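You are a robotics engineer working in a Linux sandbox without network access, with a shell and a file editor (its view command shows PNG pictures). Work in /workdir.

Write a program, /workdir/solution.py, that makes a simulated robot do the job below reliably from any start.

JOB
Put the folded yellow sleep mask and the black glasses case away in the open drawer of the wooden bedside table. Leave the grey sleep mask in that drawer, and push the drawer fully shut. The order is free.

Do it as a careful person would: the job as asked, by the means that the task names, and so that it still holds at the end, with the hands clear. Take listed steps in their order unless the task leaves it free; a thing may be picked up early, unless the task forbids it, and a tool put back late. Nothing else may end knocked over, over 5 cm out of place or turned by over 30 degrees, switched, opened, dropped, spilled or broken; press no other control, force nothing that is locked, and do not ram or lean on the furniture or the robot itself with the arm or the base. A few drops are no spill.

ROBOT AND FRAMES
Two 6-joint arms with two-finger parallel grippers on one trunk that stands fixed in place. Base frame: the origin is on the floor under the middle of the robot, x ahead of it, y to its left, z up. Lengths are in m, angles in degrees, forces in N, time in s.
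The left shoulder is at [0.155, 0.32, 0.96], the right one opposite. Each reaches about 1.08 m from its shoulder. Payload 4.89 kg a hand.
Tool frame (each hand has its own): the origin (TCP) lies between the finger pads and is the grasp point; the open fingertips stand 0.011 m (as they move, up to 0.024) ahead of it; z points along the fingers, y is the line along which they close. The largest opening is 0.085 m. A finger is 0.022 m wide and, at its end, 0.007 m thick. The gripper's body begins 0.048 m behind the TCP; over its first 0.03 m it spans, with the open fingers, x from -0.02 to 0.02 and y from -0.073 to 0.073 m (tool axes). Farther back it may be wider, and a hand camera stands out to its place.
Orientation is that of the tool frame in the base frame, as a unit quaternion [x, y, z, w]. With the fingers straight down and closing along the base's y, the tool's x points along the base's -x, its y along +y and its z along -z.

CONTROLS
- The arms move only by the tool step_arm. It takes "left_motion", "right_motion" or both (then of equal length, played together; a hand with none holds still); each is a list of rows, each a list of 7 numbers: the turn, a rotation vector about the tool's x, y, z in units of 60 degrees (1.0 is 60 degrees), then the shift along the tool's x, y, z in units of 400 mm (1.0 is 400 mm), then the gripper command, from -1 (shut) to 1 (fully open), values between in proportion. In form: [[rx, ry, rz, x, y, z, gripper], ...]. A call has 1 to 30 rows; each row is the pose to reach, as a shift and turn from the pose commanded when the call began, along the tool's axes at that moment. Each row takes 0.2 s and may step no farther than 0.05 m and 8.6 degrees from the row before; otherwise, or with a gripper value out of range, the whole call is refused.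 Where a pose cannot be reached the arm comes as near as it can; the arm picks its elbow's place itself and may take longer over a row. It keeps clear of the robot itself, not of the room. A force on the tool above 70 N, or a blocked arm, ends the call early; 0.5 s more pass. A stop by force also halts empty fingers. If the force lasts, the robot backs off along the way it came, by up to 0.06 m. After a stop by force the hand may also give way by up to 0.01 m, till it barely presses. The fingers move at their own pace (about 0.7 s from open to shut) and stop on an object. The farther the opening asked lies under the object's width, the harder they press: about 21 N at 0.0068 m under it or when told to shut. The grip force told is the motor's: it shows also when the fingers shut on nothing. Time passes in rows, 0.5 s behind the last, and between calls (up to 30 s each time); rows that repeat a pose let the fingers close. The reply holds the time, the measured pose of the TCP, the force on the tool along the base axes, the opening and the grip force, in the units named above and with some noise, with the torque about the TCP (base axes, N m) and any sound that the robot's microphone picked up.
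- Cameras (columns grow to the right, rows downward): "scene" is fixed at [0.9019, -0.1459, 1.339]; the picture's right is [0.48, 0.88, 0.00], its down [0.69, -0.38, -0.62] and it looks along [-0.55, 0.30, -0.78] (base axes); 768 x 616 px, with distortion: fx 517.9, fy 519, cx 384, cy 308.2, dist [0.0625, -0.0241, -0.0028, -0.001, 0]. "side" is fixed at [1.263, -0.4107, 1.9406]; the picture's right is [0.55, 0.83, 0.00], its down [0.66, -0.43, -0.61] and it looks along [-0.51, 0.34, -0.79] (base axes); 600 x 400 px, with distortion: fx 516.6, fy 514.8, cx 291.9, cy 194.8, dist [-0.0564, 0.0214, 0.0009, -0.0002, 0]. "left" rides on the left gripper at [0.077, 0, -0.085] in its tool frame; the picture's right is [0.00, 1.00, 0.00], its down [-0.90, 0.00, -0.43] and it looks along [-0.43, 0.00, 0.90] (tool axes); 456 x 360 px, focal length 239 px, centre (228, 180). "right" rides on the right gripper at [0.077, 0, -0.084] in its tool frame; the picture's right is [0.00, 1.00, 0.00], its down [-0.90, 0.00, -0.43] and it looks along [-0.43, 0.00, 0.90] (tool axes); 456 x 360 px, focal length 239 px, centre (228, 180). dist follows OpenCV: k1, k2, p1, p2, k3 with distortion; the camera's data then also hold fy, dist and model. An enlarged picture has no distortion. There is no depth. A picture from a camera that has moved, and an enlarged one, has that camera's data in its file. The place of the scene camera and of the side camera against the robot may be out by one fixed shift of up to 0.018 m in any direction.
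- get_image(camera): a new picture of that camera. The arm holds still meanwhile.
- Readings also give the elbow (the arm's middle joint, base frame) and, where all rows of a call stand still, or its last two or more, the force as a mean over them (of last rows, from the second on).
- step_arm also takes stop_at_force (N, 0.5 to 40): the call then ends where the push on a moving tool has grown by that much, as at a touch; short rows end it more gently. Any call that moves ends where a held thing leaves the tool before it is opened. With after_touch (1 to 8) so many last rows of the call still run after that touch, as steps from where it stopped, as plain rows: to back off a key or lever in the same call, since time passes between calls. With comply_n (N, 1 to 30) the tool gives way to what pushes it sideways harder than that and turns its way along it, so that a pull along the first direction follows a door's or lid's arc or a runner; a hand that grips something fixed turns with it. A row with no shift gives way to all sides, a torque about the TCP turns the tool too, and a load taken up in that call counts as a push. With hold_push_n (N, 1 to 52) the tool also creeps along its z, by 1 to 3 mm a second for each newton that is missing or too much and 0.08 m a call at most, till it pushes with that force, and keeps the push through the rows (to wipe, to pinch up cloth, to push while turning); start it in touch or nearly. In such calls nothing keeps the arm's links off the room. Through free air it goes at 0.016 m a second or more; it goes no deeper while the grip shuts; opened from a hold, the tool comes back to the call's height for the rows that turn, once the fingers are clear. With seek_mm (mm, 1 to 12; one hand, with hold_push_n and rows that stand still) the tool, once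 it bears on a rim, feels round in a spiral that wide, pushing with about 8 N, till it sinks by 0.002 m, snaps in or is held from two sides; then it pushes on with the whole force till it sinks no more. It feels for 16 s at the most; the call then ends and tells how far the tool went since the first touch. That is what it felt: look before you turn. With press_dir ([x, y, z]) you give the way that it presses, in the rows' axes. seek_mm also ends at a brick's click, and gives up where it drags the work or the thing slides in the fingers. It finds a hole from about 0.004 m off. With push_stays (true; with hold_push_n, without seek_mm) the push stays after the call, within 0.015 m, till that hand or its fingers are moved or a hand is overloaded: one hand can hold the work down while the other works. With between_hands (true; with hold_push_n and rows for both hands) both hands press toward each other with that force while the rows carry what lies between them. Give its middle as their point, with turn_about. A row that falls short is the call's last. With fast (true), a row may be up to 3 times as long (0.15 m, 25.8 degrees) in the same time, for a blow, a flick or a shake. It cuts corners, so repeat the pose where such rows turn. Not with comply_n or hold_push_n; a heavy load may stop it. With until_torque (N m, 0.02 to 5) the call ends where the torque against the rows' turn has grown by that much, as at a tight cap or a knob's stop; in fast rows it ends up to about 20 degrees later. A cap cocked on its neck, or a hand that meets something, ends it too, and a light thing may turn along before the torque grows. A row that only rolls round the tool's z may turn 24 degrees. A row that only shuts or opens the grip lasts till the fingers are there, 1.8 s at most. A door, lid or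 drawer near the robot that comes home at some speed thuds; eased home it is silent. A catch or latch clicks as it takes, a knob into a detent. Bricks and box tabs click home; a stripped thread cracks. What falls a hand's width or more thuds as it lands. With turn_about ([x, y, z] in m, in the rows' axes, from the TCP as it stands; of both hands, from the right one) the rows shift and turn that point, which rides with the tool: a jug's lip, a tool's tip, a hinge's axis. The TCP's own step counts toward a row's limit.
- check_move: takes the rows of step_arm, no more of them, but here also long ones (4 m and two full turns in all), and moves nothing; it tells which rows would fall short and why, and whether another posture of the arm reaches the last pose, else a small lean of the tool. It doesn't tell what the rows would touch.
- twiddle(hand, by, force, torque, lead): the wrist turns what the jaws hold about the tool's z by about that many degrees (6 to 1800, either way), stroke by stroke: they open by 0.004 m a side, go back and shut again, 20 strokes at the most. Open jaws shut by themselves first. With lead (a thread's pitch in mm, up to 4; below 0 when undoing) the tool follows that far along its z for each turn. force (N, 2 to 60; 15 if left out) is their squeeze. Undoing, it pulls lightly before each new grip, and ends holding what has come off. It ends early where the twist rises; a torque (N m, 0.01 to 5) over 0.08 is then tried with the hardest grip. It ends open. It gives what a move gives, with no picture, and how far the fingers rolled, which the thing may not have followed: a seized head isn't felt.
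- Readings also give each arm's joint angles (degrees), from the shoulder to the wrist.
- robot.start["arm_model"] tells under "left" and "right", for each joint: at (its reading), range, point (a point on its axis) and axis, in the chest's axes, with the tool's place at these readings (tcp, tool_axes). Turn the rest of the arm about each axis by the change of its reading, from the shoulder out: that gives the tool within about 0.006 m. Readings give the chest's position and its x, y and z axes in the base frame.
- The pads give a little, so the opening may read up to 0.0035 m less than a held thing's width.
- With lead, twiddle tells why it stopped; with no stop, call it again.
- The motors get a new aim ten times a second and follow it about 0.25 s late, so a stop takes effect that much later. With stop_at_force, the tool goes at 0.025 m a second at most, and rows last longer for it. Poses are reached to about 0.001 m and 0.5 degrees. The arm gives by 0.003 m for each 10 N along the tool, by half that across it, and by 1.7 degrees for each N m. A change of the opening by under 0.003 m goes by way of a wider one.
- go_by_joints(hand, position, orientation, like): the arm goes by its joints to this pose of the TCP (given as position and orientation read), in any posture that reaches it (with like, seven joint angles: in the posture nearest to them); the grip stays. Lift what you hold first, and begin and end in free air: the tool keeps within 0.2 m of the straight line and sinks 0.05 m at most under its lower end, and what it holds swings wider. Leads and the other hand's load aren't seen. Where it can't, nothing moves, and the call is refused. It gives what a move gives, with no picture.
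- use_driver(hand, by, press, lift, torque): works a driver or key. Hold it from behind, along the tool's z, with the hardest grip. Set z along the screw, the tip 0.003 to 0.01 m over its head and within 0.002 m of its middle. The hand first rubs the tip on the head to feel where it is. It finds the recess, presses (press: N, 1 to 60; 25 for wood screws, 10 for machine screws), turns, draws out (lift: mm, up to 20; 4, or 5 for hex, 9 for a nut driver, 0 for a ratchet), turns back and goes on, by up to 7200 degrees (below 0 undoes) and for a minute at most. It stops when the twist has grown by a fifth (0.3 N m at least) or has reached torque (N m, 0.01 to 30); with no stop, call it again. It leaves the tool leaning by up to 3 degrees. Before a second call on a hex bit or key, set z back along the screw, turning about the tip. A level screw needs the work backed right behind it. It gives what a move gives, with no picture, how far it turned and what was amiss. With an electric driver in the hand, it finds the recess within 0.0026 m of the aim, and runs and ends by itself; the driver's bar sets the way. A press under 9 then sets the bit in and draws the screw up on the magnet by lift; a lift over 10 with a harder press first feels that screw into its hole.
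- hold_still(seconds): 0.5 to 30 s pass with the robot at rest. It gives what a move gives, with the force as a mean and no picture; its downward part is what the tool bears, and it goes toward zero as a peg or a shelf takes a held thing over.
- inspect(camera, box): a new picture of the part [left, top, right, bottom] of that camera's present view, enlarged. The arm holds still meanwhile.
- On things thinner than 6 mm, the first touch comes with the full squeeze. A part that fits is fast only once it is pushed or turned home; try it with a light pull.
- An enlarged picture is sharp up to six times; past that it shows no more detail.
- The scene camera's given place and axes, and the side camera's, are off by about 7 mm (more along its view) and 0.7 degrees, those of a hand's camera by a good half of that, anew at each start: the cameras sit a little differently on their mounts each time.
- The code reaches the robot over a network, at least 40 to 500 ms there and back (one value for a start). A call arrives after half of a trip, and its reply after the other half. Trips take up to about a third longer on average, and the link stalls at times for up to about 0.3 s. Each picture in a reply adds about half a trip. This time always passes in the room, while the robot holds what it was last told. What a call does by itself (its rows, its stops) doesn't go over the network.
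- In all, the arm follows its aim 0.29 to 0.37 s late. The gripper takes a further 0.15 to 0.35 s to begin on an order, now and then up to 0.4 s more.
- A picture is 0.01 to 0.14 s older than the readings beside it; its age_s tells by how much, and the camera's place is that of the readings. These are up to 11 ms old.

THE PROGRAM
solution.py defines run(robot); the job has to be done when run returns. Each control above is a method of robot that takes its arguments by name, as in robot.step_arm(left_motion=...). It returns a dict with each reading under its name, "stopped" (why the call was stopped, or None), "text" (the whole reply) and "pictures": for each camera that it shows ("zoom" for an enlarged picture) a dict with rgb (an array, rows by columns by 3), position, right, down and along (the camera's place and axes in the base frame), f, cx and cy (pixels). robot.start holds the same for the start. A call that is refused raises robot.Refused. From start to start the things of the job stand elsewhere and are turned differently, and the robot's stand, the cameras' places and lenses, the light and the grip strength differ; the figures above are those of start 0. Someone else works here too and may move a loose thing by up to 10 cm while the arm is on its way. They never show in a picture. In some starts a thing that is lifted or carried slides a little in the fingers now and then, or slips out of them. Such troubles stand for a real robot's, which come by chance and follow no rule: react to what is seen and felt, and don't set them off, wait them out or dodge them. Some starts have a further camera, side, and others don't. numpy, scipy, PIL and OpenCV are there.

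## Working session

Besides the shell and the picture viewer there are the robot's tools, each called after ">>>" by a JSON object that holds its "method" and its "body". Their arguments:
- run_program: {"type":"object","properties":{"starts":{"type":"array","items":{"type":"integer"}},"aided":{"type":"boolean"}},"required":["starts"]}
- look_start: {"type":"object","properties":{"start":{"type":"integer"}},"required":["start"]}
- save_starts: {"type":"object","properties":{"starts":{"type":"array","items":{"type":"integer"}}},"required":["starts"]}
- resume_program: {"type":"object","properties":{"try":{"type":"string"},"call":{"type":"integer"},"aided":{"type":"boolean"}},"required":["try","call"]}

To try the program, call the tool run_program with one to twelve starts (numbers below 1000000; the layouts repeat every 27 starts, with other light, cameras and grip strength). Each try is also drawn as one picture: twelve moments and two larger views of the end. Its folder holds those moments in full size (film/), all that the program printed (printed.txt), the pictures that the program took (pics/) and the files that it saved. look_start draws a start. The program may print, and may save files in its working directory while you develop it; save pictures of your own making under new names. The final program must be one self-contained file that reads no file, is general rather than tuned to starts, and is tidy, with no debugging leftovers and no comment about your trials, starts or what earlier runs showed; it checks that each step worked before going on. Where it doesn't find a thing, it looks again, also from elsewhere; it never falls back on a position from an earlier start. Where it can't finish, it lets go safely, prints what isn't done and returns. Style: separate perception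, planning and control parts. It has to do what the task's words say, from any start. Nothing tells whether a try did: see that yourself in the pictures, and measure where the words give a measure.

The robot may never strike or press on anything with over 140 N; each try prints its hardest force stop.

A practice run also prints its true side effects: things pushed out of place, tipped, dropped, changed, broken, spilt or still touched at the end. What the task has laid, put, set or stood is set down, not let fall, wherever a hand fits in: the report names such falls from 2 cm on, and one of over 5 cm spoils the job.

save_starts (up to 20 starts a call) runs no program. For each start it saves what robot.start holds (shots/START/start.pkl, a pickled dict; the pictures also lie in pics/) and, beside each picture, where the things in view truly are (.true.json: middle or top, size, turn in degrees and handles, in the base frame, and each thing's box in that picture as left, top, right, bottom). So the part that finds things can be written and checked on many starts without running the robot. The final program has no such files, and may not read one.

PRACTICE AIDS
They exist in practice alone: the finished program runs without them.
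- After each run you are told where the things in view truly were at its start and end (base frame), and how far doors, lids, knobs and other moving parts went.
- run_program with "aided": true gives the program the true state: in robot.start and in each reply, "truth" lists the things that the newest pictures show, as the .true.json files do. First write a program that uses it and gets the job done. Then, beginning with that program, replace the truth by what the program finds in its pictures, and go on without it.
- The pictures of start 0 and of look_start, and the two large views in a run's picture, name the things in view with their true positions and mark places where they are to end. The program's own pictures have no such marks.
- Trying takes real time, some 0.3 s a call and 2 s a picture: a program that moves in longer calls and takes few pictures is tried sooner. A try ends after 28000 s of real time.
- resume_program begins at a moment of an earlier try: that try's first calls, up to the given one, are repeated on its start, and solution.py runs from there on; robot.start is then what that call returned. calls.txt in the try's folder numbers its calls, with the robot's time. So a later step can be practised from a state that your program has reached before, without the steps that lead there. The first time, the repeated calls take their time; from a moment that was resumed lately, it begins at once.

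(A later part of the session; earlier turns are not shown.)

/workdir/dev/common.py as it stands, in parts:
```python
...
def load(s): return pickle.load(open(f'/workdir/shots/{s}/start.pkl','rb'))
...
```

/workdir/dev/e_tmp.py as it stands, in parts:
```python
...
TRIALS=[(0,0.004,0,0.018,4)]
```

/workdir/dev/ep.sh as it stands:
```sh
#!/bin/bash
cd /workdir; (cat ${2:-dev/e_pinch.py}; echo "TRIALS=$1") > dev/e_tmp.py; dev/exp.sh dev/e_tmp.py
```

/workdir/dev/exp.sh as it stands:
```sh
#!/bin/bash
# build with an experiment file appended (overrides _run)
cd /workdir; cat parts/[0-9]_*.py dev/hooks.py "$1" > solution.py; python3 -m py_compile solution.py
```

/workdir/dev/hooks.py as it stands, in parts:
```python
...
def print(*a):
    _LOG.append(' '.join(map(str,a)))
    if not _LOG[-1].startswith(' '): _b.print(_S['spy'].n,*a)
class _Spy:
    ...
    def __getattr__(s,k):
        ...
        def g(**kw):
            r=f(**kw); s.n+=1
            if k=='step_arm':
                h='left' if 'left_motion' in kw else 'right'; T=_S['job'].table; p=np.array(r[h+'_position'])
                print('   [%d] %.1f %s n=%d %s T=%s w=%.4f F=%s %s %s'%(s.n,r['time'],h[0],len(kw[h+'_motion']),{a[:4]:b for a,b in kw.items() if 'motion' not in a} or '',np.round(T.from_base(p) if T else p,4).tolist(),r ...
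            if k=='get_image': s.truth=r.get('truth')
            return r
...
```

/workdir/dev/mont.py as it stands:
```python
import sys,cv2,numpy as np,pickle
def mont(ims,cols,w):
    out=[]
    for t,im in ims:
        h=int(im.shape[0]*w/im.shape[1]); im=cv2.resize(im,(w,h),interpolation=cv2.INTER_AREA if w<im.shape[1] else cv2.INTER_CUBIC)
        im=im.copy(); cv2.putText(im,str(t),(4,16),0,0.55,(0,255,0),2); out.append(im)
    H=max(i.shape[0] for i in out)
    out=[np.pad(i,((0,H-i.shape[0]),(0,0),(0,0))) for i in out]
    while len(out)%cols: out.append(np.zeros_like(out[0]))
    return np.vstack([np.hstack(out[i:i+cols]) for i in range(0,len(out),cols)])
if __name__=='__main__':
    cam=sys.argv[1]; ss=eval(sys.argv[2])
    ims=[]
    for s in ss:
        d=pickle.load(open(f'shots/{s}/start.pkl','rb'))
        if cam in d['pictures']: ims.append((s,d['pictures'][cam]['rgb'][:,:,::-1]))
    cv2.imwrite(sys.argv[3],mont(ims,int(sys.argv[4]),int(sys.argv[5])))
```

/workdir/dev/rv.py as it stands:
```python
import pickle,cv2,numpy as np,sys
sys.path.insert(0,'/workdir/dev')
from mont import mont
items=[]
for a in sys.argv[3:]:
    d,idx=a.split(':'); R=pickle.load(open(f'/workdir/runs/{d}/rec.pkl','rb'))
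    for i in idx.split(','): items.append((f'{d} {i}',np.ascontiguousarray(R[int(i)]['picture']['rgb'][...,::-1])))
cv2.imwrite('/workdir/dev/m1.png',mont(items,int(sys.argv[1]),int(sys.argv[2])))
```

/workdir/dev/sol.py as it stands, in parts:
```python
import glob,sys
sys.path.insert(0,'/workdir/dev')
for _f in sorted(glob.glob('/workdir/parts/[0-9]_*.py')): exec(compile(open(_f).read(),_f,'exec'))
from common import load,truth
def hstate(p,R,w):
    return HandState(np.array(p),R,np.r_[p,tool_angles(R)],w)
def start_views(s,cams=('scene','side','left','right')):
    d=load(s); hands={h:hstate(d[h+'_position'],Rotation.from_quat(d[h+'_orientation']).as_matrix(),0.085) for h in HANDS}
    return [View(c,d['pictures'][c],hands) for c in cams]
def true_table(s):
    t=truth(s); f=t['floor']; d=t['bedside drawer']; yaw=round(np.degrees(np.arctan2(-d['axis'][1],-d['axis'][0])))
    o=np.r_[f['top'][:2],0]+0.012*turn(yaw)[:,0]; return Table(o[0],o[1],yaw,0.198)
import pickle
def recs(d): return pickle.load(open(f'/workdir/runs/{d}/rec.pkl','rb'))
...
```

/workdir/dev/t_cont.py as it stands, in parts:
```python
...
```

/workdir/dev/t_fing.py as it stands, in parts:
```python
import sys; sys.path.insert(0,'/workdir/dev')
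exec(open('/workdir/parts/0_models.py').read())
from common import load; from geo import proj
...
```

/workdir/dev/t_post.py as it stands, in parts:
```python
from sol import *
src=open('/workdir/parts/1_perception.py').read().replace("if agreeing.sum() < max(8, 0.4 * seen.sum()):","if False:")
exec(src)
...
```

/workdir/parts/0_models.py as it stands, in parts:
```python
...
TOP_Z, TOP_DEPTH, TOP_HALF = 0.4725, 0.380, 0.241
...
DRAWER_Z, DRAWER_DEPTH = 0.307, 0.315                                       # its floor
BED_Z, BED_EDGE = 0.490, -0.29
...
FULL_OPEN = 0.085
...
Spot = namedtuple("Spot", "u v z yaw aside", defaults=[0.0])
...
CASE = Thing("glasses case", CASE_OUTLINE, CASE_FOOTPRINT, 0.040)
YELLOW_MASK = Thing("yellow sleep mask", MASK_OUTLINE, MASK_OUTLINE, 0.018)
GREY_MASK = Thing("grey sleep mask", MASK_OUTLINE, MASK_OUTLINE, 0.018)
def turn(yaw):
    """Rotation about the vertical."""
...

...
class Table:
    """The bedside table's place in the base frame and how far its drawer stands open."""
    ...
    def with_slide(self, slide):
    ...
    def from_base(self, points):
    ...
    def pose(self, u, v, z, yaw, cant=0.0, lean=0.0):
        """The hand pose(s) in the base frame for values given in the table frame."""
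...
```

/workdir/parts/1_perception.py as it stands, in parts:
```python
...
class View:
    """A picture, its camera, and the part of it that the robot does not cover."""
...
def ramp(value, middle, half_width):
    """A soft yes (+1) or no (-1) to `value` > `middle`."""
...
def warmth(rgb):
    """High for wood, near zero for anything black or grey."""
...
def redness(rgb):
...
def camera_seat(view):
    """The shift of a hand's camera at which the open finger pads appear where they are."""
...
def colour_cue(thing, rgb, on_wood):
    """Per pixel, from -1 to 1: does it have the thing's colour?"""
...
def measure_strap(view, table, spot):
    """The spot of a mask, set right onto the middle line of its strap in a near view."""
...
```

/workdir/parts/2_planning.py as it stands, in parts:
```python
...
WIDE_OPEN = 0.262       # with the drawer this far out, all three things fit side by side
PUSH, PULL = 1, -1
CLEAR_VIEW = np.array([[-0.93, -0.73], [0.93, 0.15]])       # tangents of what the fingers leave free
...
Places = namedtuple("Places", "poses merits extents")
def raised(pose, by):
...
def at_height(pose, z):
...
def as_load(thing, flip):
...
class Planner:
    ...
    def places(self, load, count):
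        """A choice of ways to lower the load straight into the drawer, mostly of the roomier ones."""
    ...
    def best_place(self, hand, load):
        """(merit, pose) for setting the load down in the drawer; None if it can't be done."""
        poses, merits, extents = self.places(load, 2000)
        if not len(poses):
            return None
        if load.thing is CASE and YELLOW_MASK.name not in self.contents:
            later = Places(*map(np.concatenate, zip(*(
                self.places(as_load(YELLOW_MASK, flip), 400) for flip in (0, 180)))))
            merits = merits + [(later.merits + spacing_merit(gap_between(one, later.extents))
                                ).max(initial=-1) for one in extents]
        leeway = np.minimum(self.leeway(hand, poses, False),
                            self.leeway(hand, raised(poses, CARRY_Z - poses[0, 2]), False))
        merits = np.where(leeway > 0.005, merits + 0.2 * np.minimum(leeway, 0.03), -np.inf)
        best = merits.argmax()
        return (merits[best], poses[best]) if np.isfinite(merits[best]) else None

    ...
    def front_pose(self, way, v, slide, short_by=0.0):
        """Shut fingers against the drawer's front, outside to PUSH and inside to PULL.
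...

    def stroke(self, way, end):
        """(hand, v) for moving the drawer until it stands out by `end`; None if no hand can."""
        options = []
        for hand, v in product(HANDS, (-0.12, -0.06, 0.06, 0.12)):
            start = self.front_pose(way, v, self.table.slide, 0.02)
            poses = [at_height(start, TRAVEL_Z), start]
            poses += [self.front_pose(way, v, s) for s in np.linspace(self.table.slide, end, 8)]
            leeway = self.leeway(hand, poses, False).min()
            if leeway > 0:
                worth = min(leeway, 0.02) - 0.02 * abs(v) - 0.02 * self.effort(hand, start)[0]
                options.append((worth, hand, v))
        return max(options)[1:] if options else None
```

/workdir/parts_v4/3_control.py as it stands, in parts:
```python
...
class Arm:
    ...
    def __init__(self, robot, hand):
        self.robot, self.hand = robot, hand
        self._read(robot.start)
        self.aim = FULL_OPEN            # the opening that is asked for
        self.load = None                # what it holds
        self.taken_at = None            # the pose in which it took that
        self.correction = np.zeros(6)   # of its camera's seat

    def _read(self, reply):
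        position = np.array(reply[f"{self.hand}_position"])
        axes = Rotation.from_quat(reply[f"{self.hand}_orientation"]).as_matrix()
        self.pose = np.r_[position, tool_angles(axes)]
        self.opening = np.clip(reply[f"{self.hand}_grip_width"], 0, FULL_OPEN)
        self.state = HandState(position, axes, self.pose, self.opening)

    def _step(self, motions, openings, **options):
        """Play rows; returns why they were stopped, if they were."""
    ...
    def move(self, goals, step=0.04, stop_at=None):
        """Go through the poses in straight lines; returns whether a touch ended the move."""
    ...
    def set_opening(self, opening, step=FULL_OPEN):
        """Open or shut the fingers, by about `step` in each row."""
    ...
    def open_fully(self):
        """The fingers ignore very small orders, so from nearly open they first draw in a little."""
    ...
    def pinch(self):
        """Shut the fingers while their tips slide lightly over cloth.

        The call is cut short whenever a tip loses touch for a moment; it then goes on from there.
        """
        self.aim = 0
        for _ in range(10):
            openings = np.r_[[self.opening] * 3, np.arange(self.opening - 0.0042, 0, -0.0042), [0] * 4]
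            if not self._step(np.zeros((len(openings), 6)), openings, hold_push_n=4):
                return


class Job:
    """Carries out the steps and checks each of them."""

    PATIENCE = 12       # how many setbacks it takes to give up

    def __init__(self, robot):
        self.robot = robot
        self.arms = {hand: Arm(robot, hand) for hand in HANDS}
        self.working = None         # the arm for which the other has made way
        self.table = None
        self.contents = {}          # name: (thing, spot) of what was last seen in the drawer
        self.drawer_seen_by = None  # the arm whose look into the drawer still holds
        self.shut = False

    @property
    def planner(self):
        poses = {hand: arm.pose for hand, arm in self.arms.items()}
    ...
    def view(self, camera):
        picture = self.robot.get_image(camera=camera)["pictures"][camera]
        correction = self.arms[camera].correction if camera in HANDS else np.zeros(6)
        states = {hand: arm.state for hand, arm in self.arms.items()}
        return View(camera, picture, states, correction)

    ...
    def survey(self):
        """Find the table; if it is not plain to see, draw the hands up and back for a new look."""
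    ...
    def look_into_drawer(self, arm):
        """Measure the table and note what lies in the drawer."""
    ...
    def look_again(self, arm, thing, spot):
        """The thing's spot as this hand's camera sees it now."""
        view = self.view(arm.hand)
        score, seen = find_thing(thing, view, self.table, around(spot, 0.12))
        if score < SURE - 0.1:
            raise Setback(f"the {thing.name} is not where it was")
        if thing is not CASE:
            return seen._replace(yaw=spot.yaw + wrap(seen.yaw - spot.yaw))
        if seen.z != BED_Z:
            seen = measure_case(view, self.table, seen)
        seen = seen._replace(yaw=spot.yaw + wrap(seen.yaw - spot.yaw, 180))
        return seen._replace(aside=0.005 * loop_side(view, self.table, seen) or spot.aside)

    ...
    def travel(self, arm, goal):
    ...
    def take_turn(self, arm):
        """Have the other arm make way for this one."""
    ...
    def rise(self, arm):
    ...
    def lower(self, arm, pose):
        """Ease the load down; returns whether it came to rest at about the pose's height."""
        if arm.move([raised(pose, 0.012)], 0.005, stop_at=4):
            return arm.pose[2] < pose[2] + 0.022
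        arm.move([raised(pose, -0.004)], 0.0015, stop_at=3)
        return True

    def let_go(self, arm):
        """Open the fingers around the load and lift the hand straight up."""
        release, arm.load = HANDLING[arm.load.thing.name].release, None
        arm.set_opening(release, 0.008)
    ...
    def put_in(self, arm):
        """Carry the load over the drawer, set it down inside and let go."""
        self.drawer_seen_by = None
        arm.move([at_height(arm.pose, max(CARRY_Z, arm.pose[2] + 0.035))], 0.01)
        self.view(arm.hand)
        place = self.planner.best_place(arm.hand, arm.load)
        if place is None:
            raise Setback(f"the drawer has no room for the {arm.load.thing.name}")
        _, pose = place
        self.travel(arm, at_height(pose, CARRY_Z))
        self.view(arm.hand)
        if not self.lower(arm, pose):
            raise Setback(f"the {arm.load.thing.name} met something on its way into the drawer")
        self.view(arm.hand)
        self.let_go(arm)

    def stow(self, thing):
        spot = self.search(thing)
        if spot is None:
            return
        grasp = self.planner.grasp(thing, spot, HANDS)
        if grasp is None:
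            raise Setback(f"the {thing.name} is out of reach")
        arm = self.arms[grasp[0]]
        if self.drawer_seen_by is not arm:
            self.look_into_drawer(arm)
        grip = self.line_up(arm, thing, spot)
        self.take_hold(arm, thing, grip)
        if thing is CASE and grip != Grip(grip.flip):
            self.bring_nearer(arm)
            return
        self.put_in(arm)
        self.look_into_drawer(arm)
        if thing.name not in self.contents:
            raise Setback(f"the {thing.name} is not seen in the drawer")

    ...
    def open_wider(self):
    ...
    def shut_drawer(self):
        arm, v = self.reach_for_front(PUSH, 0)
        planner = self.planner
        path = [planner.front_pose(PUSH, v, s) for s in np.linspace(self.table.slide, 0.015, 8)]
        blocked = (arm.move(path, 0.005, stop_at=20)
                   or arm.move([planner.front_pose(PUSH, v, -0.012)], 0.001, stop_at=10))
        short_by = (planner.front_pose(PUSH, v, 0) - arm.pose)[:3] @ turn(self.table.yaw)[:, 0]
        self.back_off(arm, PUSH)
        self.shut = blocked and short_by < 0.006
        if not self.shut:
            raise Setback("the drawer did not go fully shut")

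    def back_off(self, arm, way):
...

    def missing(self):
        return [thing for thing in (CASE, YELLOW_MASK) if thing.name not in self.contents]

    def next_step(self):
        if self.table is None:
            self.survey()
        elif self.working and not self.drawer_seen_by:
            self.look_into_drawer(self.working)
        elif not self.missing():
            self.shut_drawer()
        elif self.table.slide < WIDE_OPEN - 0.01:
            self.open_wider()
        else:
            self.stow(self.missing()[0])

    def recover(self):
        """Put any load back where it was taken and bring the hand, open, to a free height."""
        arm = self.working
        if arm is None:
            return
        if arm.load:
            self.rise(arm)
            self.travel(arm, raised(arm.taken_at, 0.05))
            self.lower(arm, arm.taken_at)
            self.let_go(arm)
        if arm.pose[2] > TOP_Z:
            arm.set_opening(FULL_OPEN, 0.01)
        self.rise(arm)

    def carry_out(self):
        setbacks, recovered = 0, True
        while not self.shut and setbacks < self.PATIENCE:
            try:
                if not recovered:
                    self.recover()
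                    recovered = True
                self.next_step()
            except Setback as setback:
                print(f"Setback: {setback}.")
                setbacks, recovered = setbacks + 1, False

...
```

View /workdir/dev/m1.png

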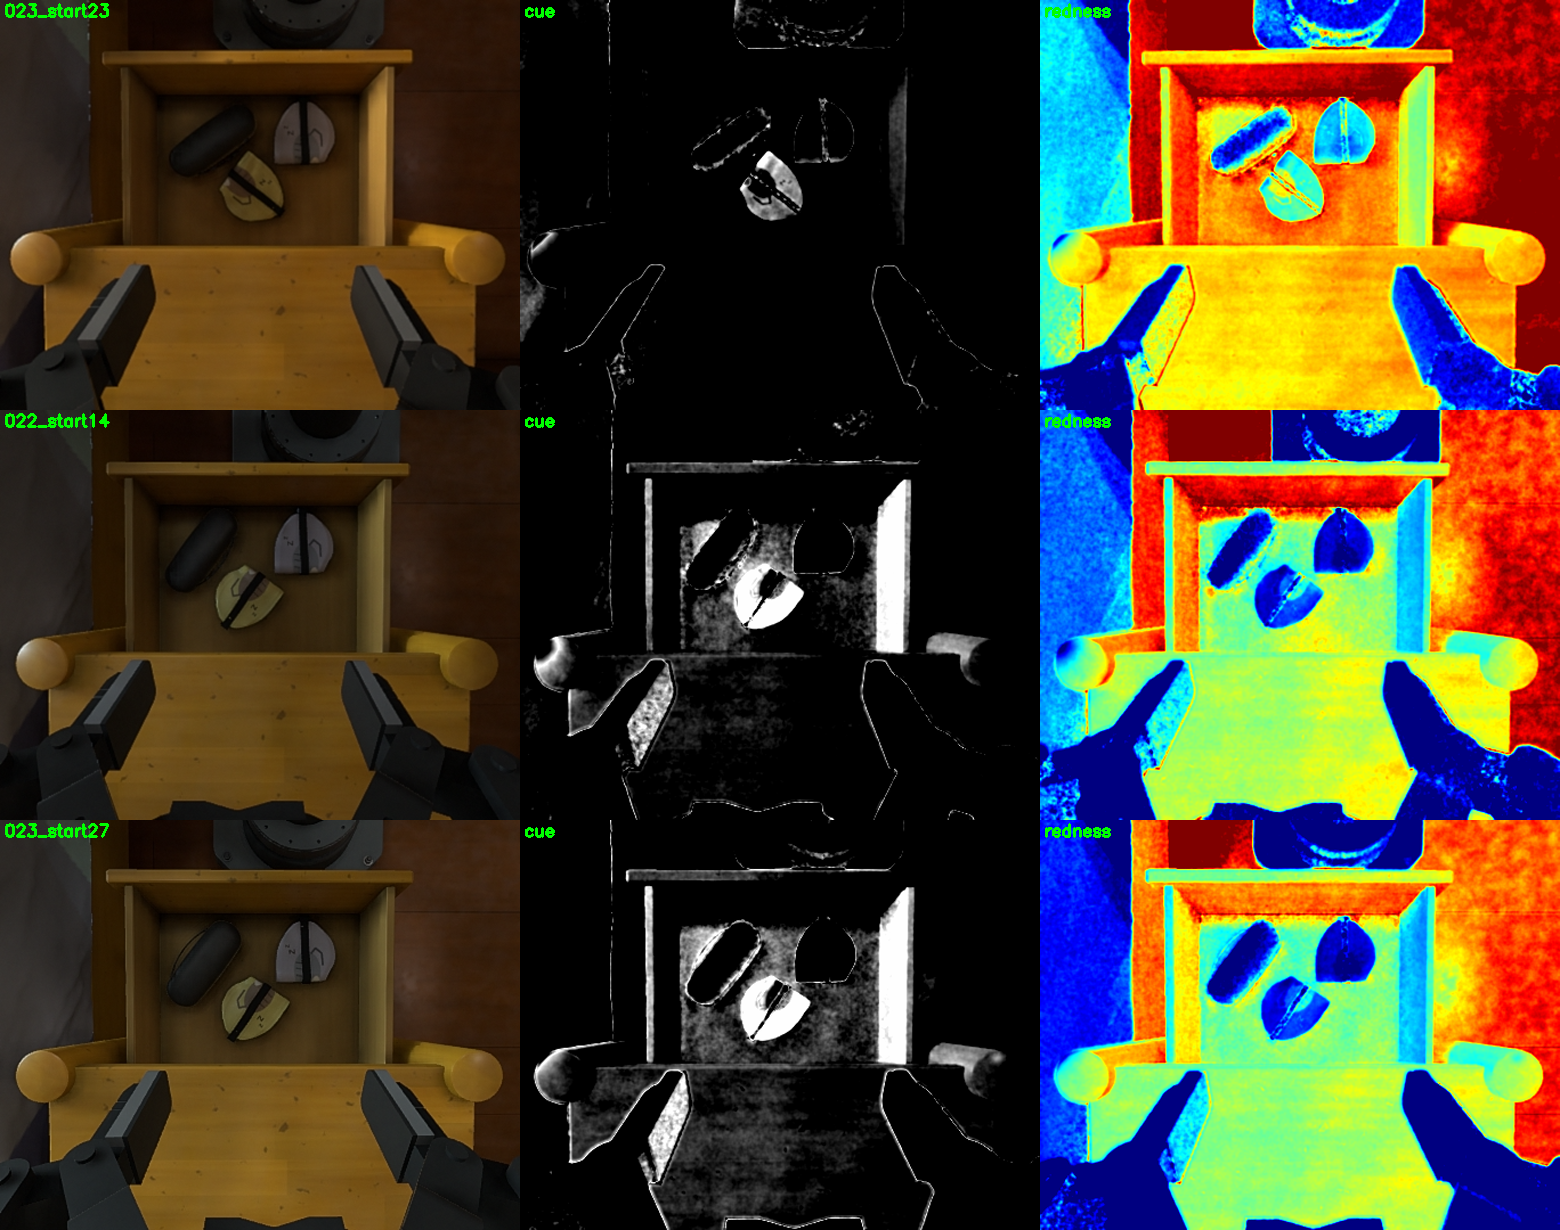

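```bash
cd /workdir; cat > dev/ed.py <<'EOF'
def sub(f,a,b):
    f='/workdir/parts/'+{0:'0_models',1:'1_perception',2:'2_planning',3:'3_control'}[f]+'.py'
    s=open(f).read(); assert s.count(a)==1,(f,a,s.count(a)); open(f,'w').write(s.replace(a,b))
EOF
cd dev; python3 - <<'EOF'
from ed import sub
sub(1,'''def colour_cue(thing, rgb, on_wood):
    """Per pixel, from -1 to 1: does it have the thing's colour?"""
    if thing is YELLOW_MASK:
        yellowness = (rgb[..., 1] - rgb[..., 2]) / (rgb[..., 1] + rgb[..., 2] + 10)
        return np.minimum(ramp(yellowness, 0.14, 0.05), ramp(-redness(rgb), -0.22, 0.05))
    if on_wood:
        return ramp(-warmth(rgb), -0.33, 0.1)
    return ramp(-rgb.max(-1), -55, 15)
''','''def colour_cue(thing, rgb, seen, on_wood):
    """Per pixel, from -1 to 1: does it have the thing's colour?  Zero where it is not seen."""
    if thing is YELLOW_MASK:
        yellowness = (rgb[..., 1] - rgb[..., 2]) / (rgb[..., 1] + rgb[..., 2] + 10)
        reddest = np.median(redness(rgb[seen > 0])) - 0.08 if on_wood else 0.23
        return seen * np.minimum(ramp(yellowness, 0.13, 0.05), ramp(-redness(rgb), -reddest, 0.05))
    return seen * (ramp(-warmth(rgb), -0.33, 0.1) if on_wood else ramp(-rgb.max(-1), -55, 15))
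''')
sub(1,"colour_cue(thing, rgb, area.z != BED_Z) * seen,","colour_cue(thing, rgb, seen, area.z != BED_Z),")
sub(1,"colour_cue(CASE, view.rgb, True) * free","colour_cue(CASE, view.rgb, free, True)")
EOF
python3 t_cont.py '02[23]_*'
```

```text
022_start0 0.53 0.29 0.94 | 0.52 0.28 0.94 | 0.88 0.28 0.95 | 0.88 0.89 0.95
022_start10 0.53 0.29 0.94 | 0.52 0.28 0.95 | 0.86 0.28 0.95 | 0.87 0.89 0.94
022_start11 0.52 0.29 0.94 | 0.52 0.28 0.94 | 0.87 0.28 0.93 | 0.85 0.84 0.90
022_start13 0.52 0.28 0.93 | 0.52 0.28 0.95 | 0.84 0.28 0.95 | 0.83 0.81 0.94
022_start14 0.52 0.28 0.93 | 0.52 0.28 0.93 | 0.76 0.28 0.92 | 0.77 0.80 0.91
022_start15 0.53 0.28 0.94 | 0.53 0.29 0.95 | 0.91 0.28 0.95 | 0.90 0.89 0.94
022_start17 0.52 0.29 0.95 | 0.52 0.28 0.95 | 0.76 0.29 0.95 | 0.80 0.85 0.95
022_start18 0.53 0.29 0.95 | 0.52 0.28 0.95 | 0.83 0.29 0.95 | 0.84 0.90 0.94
023_start16 0.50 0.39 0.94 | 0.52 0.29 0.96 | 0.82 0.31 0.96 | 0.80 0.88 0.96
023_start19 0.52 0.28 0.95 | 0.52 0.27 0.95 | 0.89 0.27 0.95 | 0.88 0.84 0.95
023_start20 0.52 0.29 0.95 | 0.52 0.29 0.95 | 0.86 0.28 0.95 | 0.86 0.87 0.95
023_start22 0.52 0.30 0.96 | 0.52 0.29 0.95 | 0.87 0.29 0.95 | 0.84 0.89 0.95
023_start23 0.49 0.35 0.94 | 0.51 0.30 0.96 | 0.77 0.34 0.96 | 0.76 0.88 0.96
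023_start24 0.52 0.28 0.93 | 0.52 0.28 0.94 | 0.85 0.29 0.95 | 0.84 0.85 0.94
023_start25 0.52 0.28 0.95 | 0.52 0.28 0.95 | 0.83 0.28 0.95 | 0.81 0.75 0.95
023_start26 0.53 0.29 0.94 | 0.52 0.28 0.96 | 0.88 0.28 0.96 | 0.87 0.87 0.95
023_start27 0.53 0.29 0.95 | 0.52 0.27 0.93 | 0.87 0.28 0.93 | 0.88 0.85 0.93
023_start28 0.53 0.28 0.91 | 0.53 0.28 0.93 | 0.84 0.28 0.91 | 0.78 0.72 0.92
023_start29 0.53 0.28 0.95 | 0.52 0.28 0.95 | 0.86 0.28 0.94 | 0.85 0.86 0.94
023_start5 0.53 0.28 0.94 | 0.52 0.28 0.95 | 0.89 0.28 0.94 | 0.89 0.86 0.93
```

```bash
cd /workdir/dev; python3 - <<'EOF'
from ed import sub
f='/workdir/parts/3_control.py'; s=open(f).read().replace('self._read(','self.read(').replace('def _read(','def read('); open(f,'w').write(s)
sub(3,'''        self.aim = 0
        for _ in range(10):
            openings = np.r_[[self.opening] * 3, np.arange(self.opening - 0.0042, 0, -0.0042), [0] * 4]
            if not self._step(np.zeros((len(openings), 6)), openings, hold_push_n=4):
                return
''','''        self.aim, start = 0, self.state.position
        for _ in range(10):
            openings = np.maximum(self.opening - 0.0042 * np.r_[0, 0, 0:26], 0)
            openings = openings[:np.count_nonzero(openings) + 4]
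            x, y, _ = (start - self.state.position) @ self.state.axes / 0.4
            if not self._step([[0, 0, 0, x, y, 0]] * len(openings), openings, hold_push_n=4):
                return
''')
sub(3,'''        picture = self.robot.get_image(camera=camera)["pictures"][camera]
        correction''','''        reply = self.robot.get_image(camera=camera)
        for arm in self.arms.values():
            arm.read(reply)
        correction''')
sub(3,"return View(camera, picture, states, correction)",'return View(camera, reply["pictures"][camera], states, correction)')
sub(3,'''        if thing is not CASE:
            return seen._replace''','''        if thing is not CASE:
            seen = measure_strap(view, self.table, seen)
            return seen._replace''')
sub(3,'''        """Ease the load down; returns whether it came to rest at about the pose's height."""
        if arm.move([raised(pose, 0.012)], 0.005, stop_at=4):
            return arm.pose[2] < pose[2] + 0.022
        arm.move([raised(pose, -0.004)], 0.0015, stop_at=3)
        return True
''','''        """Ease the load down; returns whether it came to rest at about the pose's height.

        A load that hangs askew in the fingers touches early and is then pressed level.
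        """
        askew = arm.move([raised(pose, 0.012)], 0.005, stop_at=4)
        if arm.pose[2] < pose[2] + 0.05:
            arm.move([raised(pose, -0.004)], 0.0015, stop_at=10 if askew else 3)
        return arm.pose[2] < pose[2] + 0.022
''')
sub(3,'''0.035))], 0.01)
        self.view(arm.hand)
''','''0.035))], 0.01)
''')
sub(3,'''CARRY_Z))
        self.view(arm.hand)
''','''CARRY_Z))
''')
sub(3,'''drawer")
        self.view(arm.hand)
        self.let_go''','''drawer")
        self.let_go''')
sub(3,'''        if self.drawer_seen_by is not arm:
            self.look_into_drawer(arm)
        start = self''','''        if self.drawer_seen_by is not arm and self.table.slide > AJAR:
            self.look_into_drawer(arm)
        self.take_turn(arm)
        start = self''')
sub(3,'''self.table.slide, 0.015, 8)]
        blocked = (arm.move(path, 0.005, stop_at=20)
                   or arm.move([planner.front_pose(PUSH, v, -0.012)], 0.001, stop_at=10))
        short_by = (planner.front_pose(PUSH, v, 0) - arm.pose)[:3] @ turn(self.table.yaw)[:, 0]
        self.back_off(arm, PUSH)
        self.shut = blocked and short_by < 0.006
''','''self.table.slide, 0.012, 8)]
        blocked = (arm.move(path, 0.005, stop_at=20)
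                   or arm.move([planner.front_pose(PUSH, v, -0.012)], 0.0006, stop_at=10))
        slide = planner.slide_at(PUSH, arm.pose)
        self.table, self.shut = self.table.with_slide(max(slide, 0)), blocked and slide < 0.006
        self.back_off(arm, PUSH)
''')
sub(2,'''    def stroke(self, way, end):''','''    def slide_at(self, way, pose):
        """How far the drawer stands out when fingers at this pose touch its front."""
        slides = np.linspace(WIDE_OPEN, -0.02, 30)
        us = [self.table.from_base(self.front_pose(way, 0, s)[:3])[0] for s in slides]
        return np.interp(self.table.from_base(pose[:3])[0], us, slides)

    def stroke(self, way, end):''')
sub(2,'''PUSH, PULL = 1, -1''','''AJAR = 0.12             # with it less far out, there is no seeing into it
PUSH, PULL = 1, -1''')
sub(2,'''        if load.thing is CASE and YELLOW_MASK.name not in self.contents:
            later = Places(*map(np.concatenate, zip(*(
                self.places(as_load(YELLOW_MASK, flip), 400) for flip in (0, 180)))))
''','''        other = YELLOW_MASK if load.thing is CASE else CASE
        if other.name not in self.contents:         # it will need room too
            later = Places(*map(np.concatenate, zip(*(
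                self.places(as_load(other, flip), 400) for flip in (0, 180)))))
''')
s=open(f).read(); i=s.index('    def missing(self):')
s=s[:i]+'''    def missing(self):
        return [thing for thing in (CASE, YELLOW_MASK) if thing.name not in self.contents]

    def next_step(self):
        missing = self.missing()
        if self.table is None:
            self.survey()
        elif self.working and not self.drawer_seen_by and self.table.slide > AJAR:
            self.look_into_drawer(self.working)
        elif not missing:
            self.shut_drawer()
        elif self.table.slide < WIDE_OPEN - 0.01:
            self.open_wider()
        else:       # if one thing keeps giving trouble, the other gets its turn
            self.stow(missing[self.setbacks // 5 % len(missing)])

    def put_back(self, arm):
        """Set the load down where it was taken or, if that has failed, on what is right under it."""
        origin, arm.taken_at = arm.taken_at, None
        if origin is None:
            arm.move([at_height(arm.pose, DRAWER_Z + arm.load.height)], 0.004, stop_at=4)
        else:
            self.rise(arm)
            self.travel(arm, raised(origin, 0.05))
            self.lower(arm, origin)
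        self.let_go(arm)

    def recover(self):
        """Bring the working hand, empty and open, to a free height."""
        arm = self.working
        if arm is None:
            return
        if arm.load:
            self.put_back(arm)
        if arm.pose[2] > TOP_Z:
            arm.set_opening(FULL_OPEN, 0.01)
        self.rise(arm)

    def carry_out(self):
        upset = False
        for _ in range(self.MOST_STEPS):
            try:
                if upset:
                    self.recover()
                    upset = False
                if self.shut or self.setbacks >= self.PATIENCE:
                    return
                self.next_step()
            except Setback as setback:
                print(f"Setback: {setback}.")
                self.setbacks, upset = self.setbacks + 1, True


def run(robot):
    job = Job(robot)
    job.carry_out()
    for thing in job.missing():
        print(f"Not done: the {thing.name} is not in the drawer.")
    if GREY_MASK.name not in job.contents:
        print(f"Not checked: the {GREY_MASK.name} was not seen in the drawer.")
    if not job.shut:
        print("Not done: the drawer is not shut.")
'''
open(f,'w').write(s)
sub(3,'''    PATIENCE = 12       # how many setbacks it takes to give up
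''','''    PATIENCE = 12       # how many setbacks it takes to give up
    MOST_STEPS = 40
''')
sub(3,'''        self.shut = False

''','''        self.shut = False
        self.setbacks = 0

''')
EOF
cd ..; cat > dev/e_pinch.py <<'EOF'

def _snap(job,arm,name):
    v=job.view(arm.hand); t=[t for t in _S['spy'].truth if 'yellow' in t['name']]
    if t: _b.print(name,'w %.4f'%arm.opening,'z %.4f'%arm.pose[2],'mask in hand',np.round((t[0]['centre']-arm.pose[:3])@arm.state.axes*1e3,1),'top',t[0]['top_z']); return t[0]
def _pinch(self,final,force):
    self.aim = final; start=self.state.position
    for _ in range(10):
        openings = np.r_[[self.opening] * 3, np.arange(self.opening - 0.0042, final, -0.0042), [final] * 4]
        x, y, _ = (start - self.state.position) @ self.state.axes / 0.4
        if not self._step([[0,0,0,x,y,0]]*len(openings), openings, hold_push_n=force): return
        _b.print('stop at',self.opening)
def _run(robot):
    job=Job(robot); job.table=T=Table(0.4845,0.337,45,0.26); arm=job.working=job.arms['left']
    for dx,dy,dyaw,final,force in TRIALS:
        arm.open_fully(); t=_snap(job,arm,'before'); c=T.from_base(t['centre'])
        v=job.view('left'); arm.correction=np.r_[camera_seat(v),0,0,0]
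        p=c+turn(158)@[-0.018,0,0]; arm.move([T.pose(p[0],p[1],BED_Z+0.0565,338)],0.01)
        sp=job.look_again(arm,YELLOW_MASK,Spot(p[0],p[1],BED_Z,158)); _b.print('strap',np.round((sp[:3]-c)@turn(158)*1e3,1)[:2],round(sp.yaw,1))
        p=sp[:3]+turn(sp.yaw)@[dx,dy,0]; pose=T.pose(p[0],p[1],BED_Z+0.0165,sp.yaw+180+dyaw)
        arm.move([raised(pose,0.04),raised(pose,0.016)],0.01); arm.move([raised(pose,-0.014)],0.002,stop_at=3); _snap(job,arm,'seated')
        _pinch(arm,final,force); _snap(job,arm,'pinched'); at=arm.pose
        arm.move([raised(at,0.035)],0.01); _snap(job,arm,'lifted')
        arm.move([at+[0,0.15,0.035,40,0,0],raised(at,0.035)],0.025); _snap(job,arm,'carried')
        arm.move([raised(at,0.012)],0.005); arm.move([at],0.0015,stop_at=3); arm.set_opening(0.07,0.008); arm.move([raised(at,0.06)],0.01); _snap(job,arm,'after')
EOF
dev/ep.sh "[(0,0,0,0,4)]*4"
```

```text
(no output)
```

>>> {"method": "resume_program", "body": {"try": "023_start23", "call": 59, "aided": true}}

```text
start 23: the program crashed; ended at 195 s after 1 calls; force stops 0; side effects: none; picture: runs/034_start23/film.png
truly, at the start (base frame, m): yellow sleep mask middle [0.506, -0.169, 0.498]; bedside drawer top [0.476, 0.329, 0.307], turned -45.0 degrees; glasses case middle [0.608, 0.614, 0.493], turned -133.0 degrees; bedside drawer middle [0.458, 0.311, 0.338], slid to 0.198 (shut 0.0, open 0.27)
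truly, at the end (base frame, m): yellow sleep mask middle [0.506, -0.169, 0.498]; bedside drawer top [0.432, 0.285, 0.307], turned -45.0 degrees; glasses case middle [0.434, 0.181, 0.327], turned 171.0 degrees; bedside drawer middle [0.414, 0.267, 0.338], slid to 0.2605 (shut 0.0, open 0.27)
truly, parts that move: bedside drawer slides from 0 (shut) to 270 (open) mm: 198 at the start, 198 to 260.5 on the way, 260.5 at the end
sounds []
1 cpu 0 s
Traceback (most recent call last):
  File "solution.py", line 1448, in run
    try: _run(_S['spy'])
         ~~~~^^^^^^^^^^^
  File "solution.py", line 1465, in _run
    arm.open_fully(); t=_snap(job,arm,'before'); c=T.from_base(t['centre'])
                        ~~~~~^^^^^^^^^^^^^^^^^^
  File "solution.py", line 1453, in _snap
    v=job.view(arm.hand); t=[t for t in _S['spy'].truth if 'yellow' in t['name']]
  File "solution.py", line 1416, in _v
    v=_view(self,camera); T=self.table
  File "solution.py", line 1067, in view
    arm.read(reply)
    ~~~~~~~~^^^^^^^
  File "solution.py", line 971, in read
    position = np.array(reply[f"{self.hand}_position"])
                        ~~~~~^^^^^^^^^^^^^^^^^^^^^^^^^
KeyError: 'left_position'
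```

```bash
cd /workdir/dev; python3 - <<'EOF'
from ed import sub
sub(3,'''        reply = self.robot.get_image(camera=camera)
        for arm in self.arms.values():
            arm.read(reply)
        correction''','''        picture = self.robot.get_image(camera=camera)["pictures"][camera]
        correction''')
sub(3,'return View(camera, reply["pictures"][camera], states, correction)',"return View(camera, picture, states, correction)")
f='/workdir/parts/3_control.py'; s=open(f).read().replace('self.read(','self._read(').replace('def read(','def _read('); open(f,'w').write(s)
EOF
cd ..; dev/ep.sh "[(0,0,0,0,4)]*4"
```

```text
(no output)
```

>>> {"method": "resume_program", "body": {"try": "023_start23", "call": 59, "aided": true}}

```text
start 23: the program ran to its end; ended at 355 s after 75 calls; force stops 0; side effects: none; picture: runs/035_start23/film.png
truly, at the start (base frame, m): yellow sleep mask middle [0.506, -0.169, 0.498]; bedside drawer top [0.476, 0.329, 0.307], turned -45.0 degrees; glasses case middle [0.608, 0.614, 0.493], turned -133.0 degrees; bedside drawer middle [0.458, 0.311, 0.338], slid to 0.198 (shut 0.0, open 0.27)
truly, at the end (base frame, m): yellow sleep mask middle [0.509, -0.17, 0.498]; bedside drawer top [0.432, 0.285, 0.307], turned -45.0 degrees; glasses case middle [0.434, 0.181, 0.327], turned 171.0 degrees; bedside drawer middle [0.414, 0.267, 0.338], slid to 0.2605 (shut 0.0, open 0.27)
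truly, parts that move: bedside drawer slides from 0 (shut) to 270 (open) mm: 198 at the start, 198 to 260.5 on the way, 260.5 at the end
before w 0.0850 z 0.5967 mask in hand [-8.8  6.9 98.7] top 0.51
strap [-17.3  -1.1] 158.0
seated w 0.0850 z 0.5065 mask in hand [-17.6   0.   10.5] top 0.507
pinched w 0.0100 z 0.5199 mask in hand [-16.4  -0.3   9.9] top 0.538
lifted w 0.0095 z 0.5529 mask in hand [-16.2  -0.4   9.9] top 0.572
carried w 0.0095 z 0.5558 mask in hand [-16.3  -0.3  10.8] top 0.575
after w 0.0701 z 0.5789 mask in hand [-16.  -1.  80.] top 0.513
before w 0.0847 z 0.5789 mask in hand [-16.  -1.  80.] top 0.513
strap [-16.5  -3.7] 162.0
seated w 0.0850 z 0.5061 mask in hand [-15.7   2.    9.2] top 0.51
pinched w 0.0101 z 0.5191 mask in hand [-16.2   1.4   9.2] top 0.541
lifted w 0.0094 z 0.5529 mask in hand [-15.7   1.6  10. ] top 0.574
carried w 0.0094 z 0.5522 mask in hand [-15.9   1.8   9.3] top 0.574
after w 0.0697 z 0.5802 mask in hand [-15.6   1.5  82.2] top 0.512
before w 0.0850 z 0.5802 mask in hand [-15.6   1.5  82.2] top 0.512
strap [-16.5  -4. ] 166.0
seated w 0.0850 z 0.5062 mask in hand [-16.9   1.    9.1] top 0.509
pinched w 0.0099 z 0.5192 mask in hand [-16.    0.9   8.2] top 0.538
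lifted w 0.0099 z 0.5528 mask in hand [-16.4   1.    9.8] top 0.571
carried w 0.0097 z 0.5544 mask in hand [-15.9   1.2   9.4] top 0.574
after w 0.0703 z 0.5798 mask in hand [-17.7   1.5  81.8] top 0.512
before w 0.0850 z 0.5798 mask in hand [-17.7   1.5  81.8] top 0.512
strap [-15.9  -5.1] 169.4
seated w 0.0850 z 0.5063 mask in hand [-17.    1.9   9.3] top 0.51
pinched w 0.0101 z 0.5187 mask in hand [-17.3   0.6   7.7] top 0.542
lifted w 0.0097 z 0.5519 mask in hand [-16.9   0.8   7.9] top 0.575
carried w 0.0097 z 0.5551 mask in hand [-16.9   1.3   8.2] top 0.578
after w 0.0705 z 0.5787 mask in hand [-17.6   1.1  80.7] top 0.512
sounds []
75 cpu 11 s
```

```bash
cd /workdir; dev/ep.sh "[(0,0.0025,0,0,4),(0,-0.0025,0,0,4),(0.005,0.0025,3,0,4),(-0.005,-0.0025,-3,0,4)]"
```

```text
(no output)
```

>>> {"method": "resume_program", "body": {"try": "023_start23", "call": 59, "aided": true}}

```text
start 23: the program ran to its end; ended at 366 s after 77 calls; force stops 0; side effects: the machine was left at fault (strap fault mask yellow); picture: runs/036_start23/film.png
truly, at the start (base frame, m): yellow sleep mask middle [0.506, -0.169, 0.498]; bedside drawer top [0.476, 0.329, 0.307], turned -45.0 degrees; glasses case middle [0.608, 0.614, 0.493], turned -133.0 degrees; bedside drawer middle [0.458, 0.311, 0.338], slid to 0.198 (shut 0.0, open 0.27)
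truly, at the end (base frame, m): yellow sleep mask middle [0.491, -0.16, 0.508]; bedside drawer top [0.432, 0.285, 0.307], turned -45.0 degrees; glasses case middle [0.434, 0.181, 0.327], turned 171.0 degrees; bedside drawer middle [0.414, 0.267, 0.338], slid to 0.2605 (shut 0.0, open 0.27)
truly, parts that move: bedside drawer slides from 0 (shut) to 270 (open) mm: 198 at the start, 198 to 260.5 on the way, 260.5 at the end
before w 0.0850 z 0.5967 mask in hand [-8.8  6.9 98.7] top 0.51
strap [-17.3  -0.9] 158.0
seated w 0.0850 z 0.5069 mask in hand [-17.1  -2.5  11. ] top 0.507
pinched w 0.0100 z 0.5206 mask in hand [-16.2  -0.1  10.7] top 0.542
lifted w 0.0100 z 0.5538 mask in hand [-17.1   0.   11.9] top 0.575
carried w 0.0098 z 0.5568 mask in hand [-15.8   3.   11.8] top 0.579
after w 0.0699 z 0.5797 mask in hand [-16.2  -1.6  72.8] top 0.535
before w 0.0850 z 0.5798 mask in hand [-16.4  -1.3  72.8] top 0.535
strap [-6.8 -6.5] 166.9
seated w 0.0850 z 0.5010 mask in hand [-7.7  8.4 -5. ] top 0.534
stop at 0.0725
stop at 0.0645
pinched w 0.0093 z 0.5143 mask in hand [-8.7  1.5 -1.7] top 0.547
lifted w 0.0093 z 0.5483 mask in hand [-8.6  1.9 -0.7] top 0.581
carried w 0.0093 z 0.5476 mask in hand [-8.5  1.5 -1.4] top 0.581
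after w 0.0706 z 0.5748 mask in hand [-8.3  2.5 67.8] top 0.534
before w 0.0850 z 0.5748 mask in hand [-8.3  2.5 67.8] top 0.534
strap [-12.2  -3.3] 169.1
seated w 0.0850 z 0.5009 mask in hand [-7.6 -1.5 -6.1] top 0.534
pinched w 0.0097 z 0.5142 mask in hand [-8.8  1.4  0.2] top 0.549
lifted w 0.0097 z 0.5476 mask in hand [-8.7  0.8 -0.4] top 0.582
carried w 0.0096 z 0.5490 mask in hand [-9.6  1.7  0. ] top 0.583
after w 0.0706 z 0.5747 mask in hand [-8.  -2.6 67.7] top 0.534
before w 0.0850 z 0.5746 mask in hand [-8.  -2.6 67.6] top 0.534
strap [ -6.8 -11.7] 181.7
seated w 0.0850 z 0.5035 mask in hand [-14.9  11.4  -0.4] top 0.53
pinched w 0.0106 z 0.5167 mask in hand [-16.9   1.    4.7] top 0.547
lifted w 0.0106 z 0.5500 mask in hand [-16.9   2.    6. ] top 0.58
carried w 0.0100 z 0.5534 mask in hand [-16.5   2.8   4.5] top 0.584
after w 0.0705 z 0.5770 mask in hand [-20.5  -3.6  69. ] top 0.54
sounds []
77 cpu 9 s
```

```bash
cd /workdir; dev/ep.sh "[(0,0.0025,0,0.018,4),(0,-0.0025,0,0.018,4),(0,0,0,0.018,4),(0.005,0.004,3,0.018,4),(-0.005,-0.004,-3,0.018,4)]"
```

```text
(no output)
```

>>> {"method": "resume_program", "body": {"try": "023_start23", "call": 59, "aided": true}}

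```text
start 23: the program ran to its end; ended at 376 s after 95 calls; force stops 0; side effects: none; picture: runs/037_start23/film.png
truly, at the start (base frame, m): yellow sleep mask middle [0.506, -0.169, 0.498]; bedside drawer top [0.476, 0.329, 0.307], turned -45.0 degrees; glasses case middle [0.608, 0.614, 0.493], turned -133.0 degrees; bedside drawer middle [0.458, 0.311, 0.338], slid to 0.198 (shut 0.0, open 0.27)
truly, at the end (base frame, m): yellow sleep mask middle [0.506, -0.161, 0.498]; bedside drawer top [0.432, 0.285, 0.307], turned -45.0 degrees; glasses case middle [0.434, 0.181, 0.327], turned 171.0 degrees; bedside drawer middle [0.414, 0.267, 0.338], slid to 0.2605 (shut 0.0, open 0.27)
truly, parts that move: bedside drawer slides from 0 (shut) to 270 (open) mm: 198 at the start, 198 to 260.5 on the way, 260.5 at the end
before w 0.0850 z 0.5967 mask in hand [-8.8  6.9 98.7] top 0.51
strap [-17.3  -0.9] 158.0
seated w 0.0850 z 0.5069 mask in hand [-17.   -2.5  10. ] top 0.507
pinched w 0.0167 z 0.5193 mask in hand [-17.4  -0.2  10.4] top 0.54
lifted w 0.0162 z 0.5530 mask in hand [-17.4  -1.   12.1] top 0.573
carried w 0.0162 z 0.5551 mask in hand [-17.3  -0.9  13.1] top 0.576
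after w 0.0703 z 0.5786 mask in hand [-14.6  -1.8  80.7] top 0.512
before w 0.0850 z 0.5786 mask in hand [-14.8  -1.2  80.6] top 0.512
strap [-19.1  -2.9] 164.3
seated w 0.0850 z 0.5066 mask in hand [-19.6   3.9   9.5] top 0.508
pinched w 0.0174 z 0.5191 mask in hand [-20.    1.4   9.9] top 0.539
lifted w 0.0169 z 0.5522 mask in hand [-19.8   1.   11.1] top 0.572
carried w 0.0169 z 0.5544 mask in hand [-18.9   1.4  11.4] top 0.574
after w 0.0699 z 0.5804 mask in hand [-18.4   1.6  82.3] top 0.511
before w 0.0850 z 0.5803 mask in hand [-18.5   1.7  82.2] top 0.511
strap [-17.3  -1.9] 169.1
seated w 0.0850 z 0.5060 mask in hand [-17.4  -1.6   9.1] top 0.508
pinched w 0.0175 z 0.5191 mask in hand [-16.8   0.3   9.1] top 0.536
lifted w 0.0172 z 0.5524 mask in hand [-17.8  -0.8  10.4] top 0.569
carried w 0.0172 z 0.5547 mask in hand [-17.4  -0.8  10.8] top 0.572
after w 0.0703 z 0.5798 mask in hand [-16.9   1.1  81.8] top 0.511
before w 0.0850 z 0.5797 mask in hand [-17.4   0.7  81.6] top 0.511
strap [-16.6  -3.2] 173.7
seated w 0.0850 z 0.5068 mask in hand [-11.6  -5.5   9.9] top 0.509
stop at 0.0703
pinched w 0.0172 z 0.5196 mask in hand [-12.2   0.   10.6] top 0.538
lifted w 0.0172 z 0.5526 mask in hand [-12.   -0.   12.6] top 0.572
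carried w 0.0172 z 0.5562 mask in hand [-11.9   0.4  12.1] top 0.573
after w 0.0702 z 0.5786 mask in hand [-12.6  -8.8  80.7] top 0.51
before w 0.0850 z 0.5785 mask in hand [-12.3  -9.1  80.6] top 0.51
strap [-14.7  -8.4] 184.0
seated w 0.0850 z 0.5065 mask in hand [-20.6   6.2   9.6] top 0.509
pinched w 0.0179 z 0.5192 mask in hand [-21.9  -0.3   9.1] top 0.538
lifted w 0.0176 z 0.5526 mask in hand [-21.3   0.8  11.6] top 0.571
carried w 0.0176 z 0.5557 mask in hand [-21.6   1.   11.7] top 0.575
after w 0.0707 z 0.5796 mask in hand [-19.8  -0.9  81.5] top 0.512
sounds []
95 cpu 11 s
```

```bash
cd /workdir; ls runs | tail -3; python3 dev/rv.py 4 400 037_start23:3,4,5,6,7,20,21,22; grep -n "hold" runs/037_start23/log.txt | head
```

```text
035_start23
036_start23
037_start23
5:   [8] 210.1 l n=22 {'hold': 4} T=[-0.3265, -0.3811, 0.5193] w=0.0167 F=[0.0, 0.0, 4.3]  
17:   [27] 246.4 l n=22 {'hold': 4} T=[-0.3209, -0.3777, 0.5191] w=0.0174 F=[0.7, 0.2, 4.7]  
29:   [46] 284.4 l n=22 {'hold': 4} T=[-0.3225, -0.3795, 0.5191] w=0.0175 F=[-1.0, -0.1, 3.5]  
41:   [65] 317.2 l n=22 {'hold': 4} T=[-0.3278, -0.3833, 0.5115] w=0.0703 F=[0.1, -0.4, 2.6] stopped in row 7 (left hand): the held thing left the tool; the commanded pose is now the measured one 
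42:   [66] 322.4 l n=19 {'hold': 4} T=[-0.3276, -0.3837, 0.5196] w=0.0172 F=[-1.2, 0.8, 4.7]  
54:   [85] 358.4 l n=22 {'hold': 4} T=[-0.3164, -0.3672, 0.5192] w=0.0179 F=[-0.8, 0.3, 4.4]  
```

View /workdir/dev/m1.png

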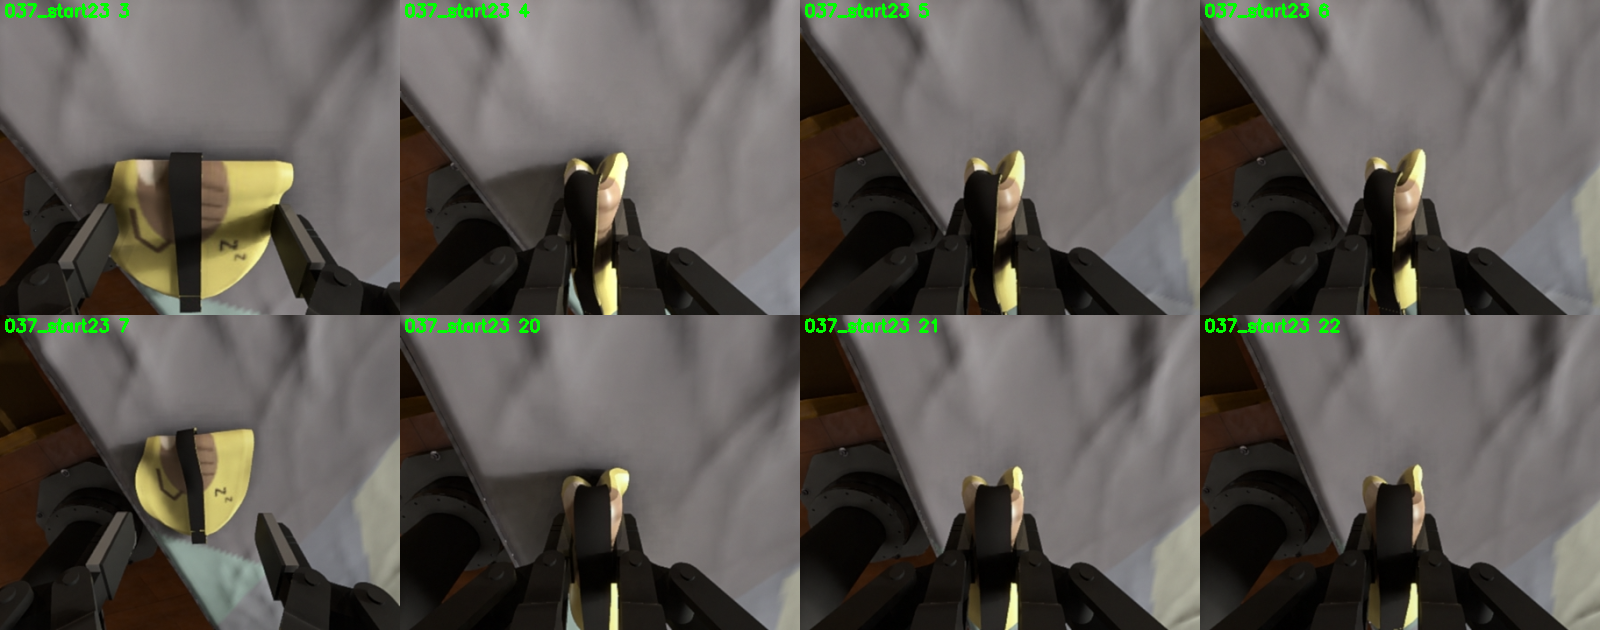

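```bash
cd /workdir; python3 - <<'EOF'
s=open('dev/hooks.py').read()
s=s.replace("w=%.4f F=%s %s %s'","w=%.4f g=%.1f F=%s %s %s'").replace("r[h+'_grip_width'],r[h+'_contact_force']","r[h+'_grip_width'],r[h+'_grip_force'],r[h+'_contact_force']")
s=s.replace("h='left' if 'left_motion' in kw else 'right';","h='left' if 'left_motion' in kw else 'right'; s.g=r[h+'_grip_force'];")
open('dev/hooks.py','w').write(s)
s=open('dev/e_pinch.py').read()
s=s.replace("'w %.4f'%arm.opening,","'w %.4f'%arm.opening,'g',getattr(_S['spy'],'__dict__').get('g'),")
s+="""    arm.set_opening(0.018,0.0042); _snap(job,arm,'empty'); arm.set_opening(0.018); _snap(job,arm,'empty'); arm.set_opening(0.015); _snap(job,arm,'empty'); arm.set_opening(0.015); _snap(job,arm,'empty')
"""
open('dev/e_pinch.py','w').write(s)
EOF
dev/ep.sh "[(0,0,0,0.018,4),(0,0.0025,0,0.015,4),(0,-0.0025,0,0.015,4),(0,0.004,0,0.015,4),(0,-0.004,0,0.015,4)]"
```

```text
(no output)
```

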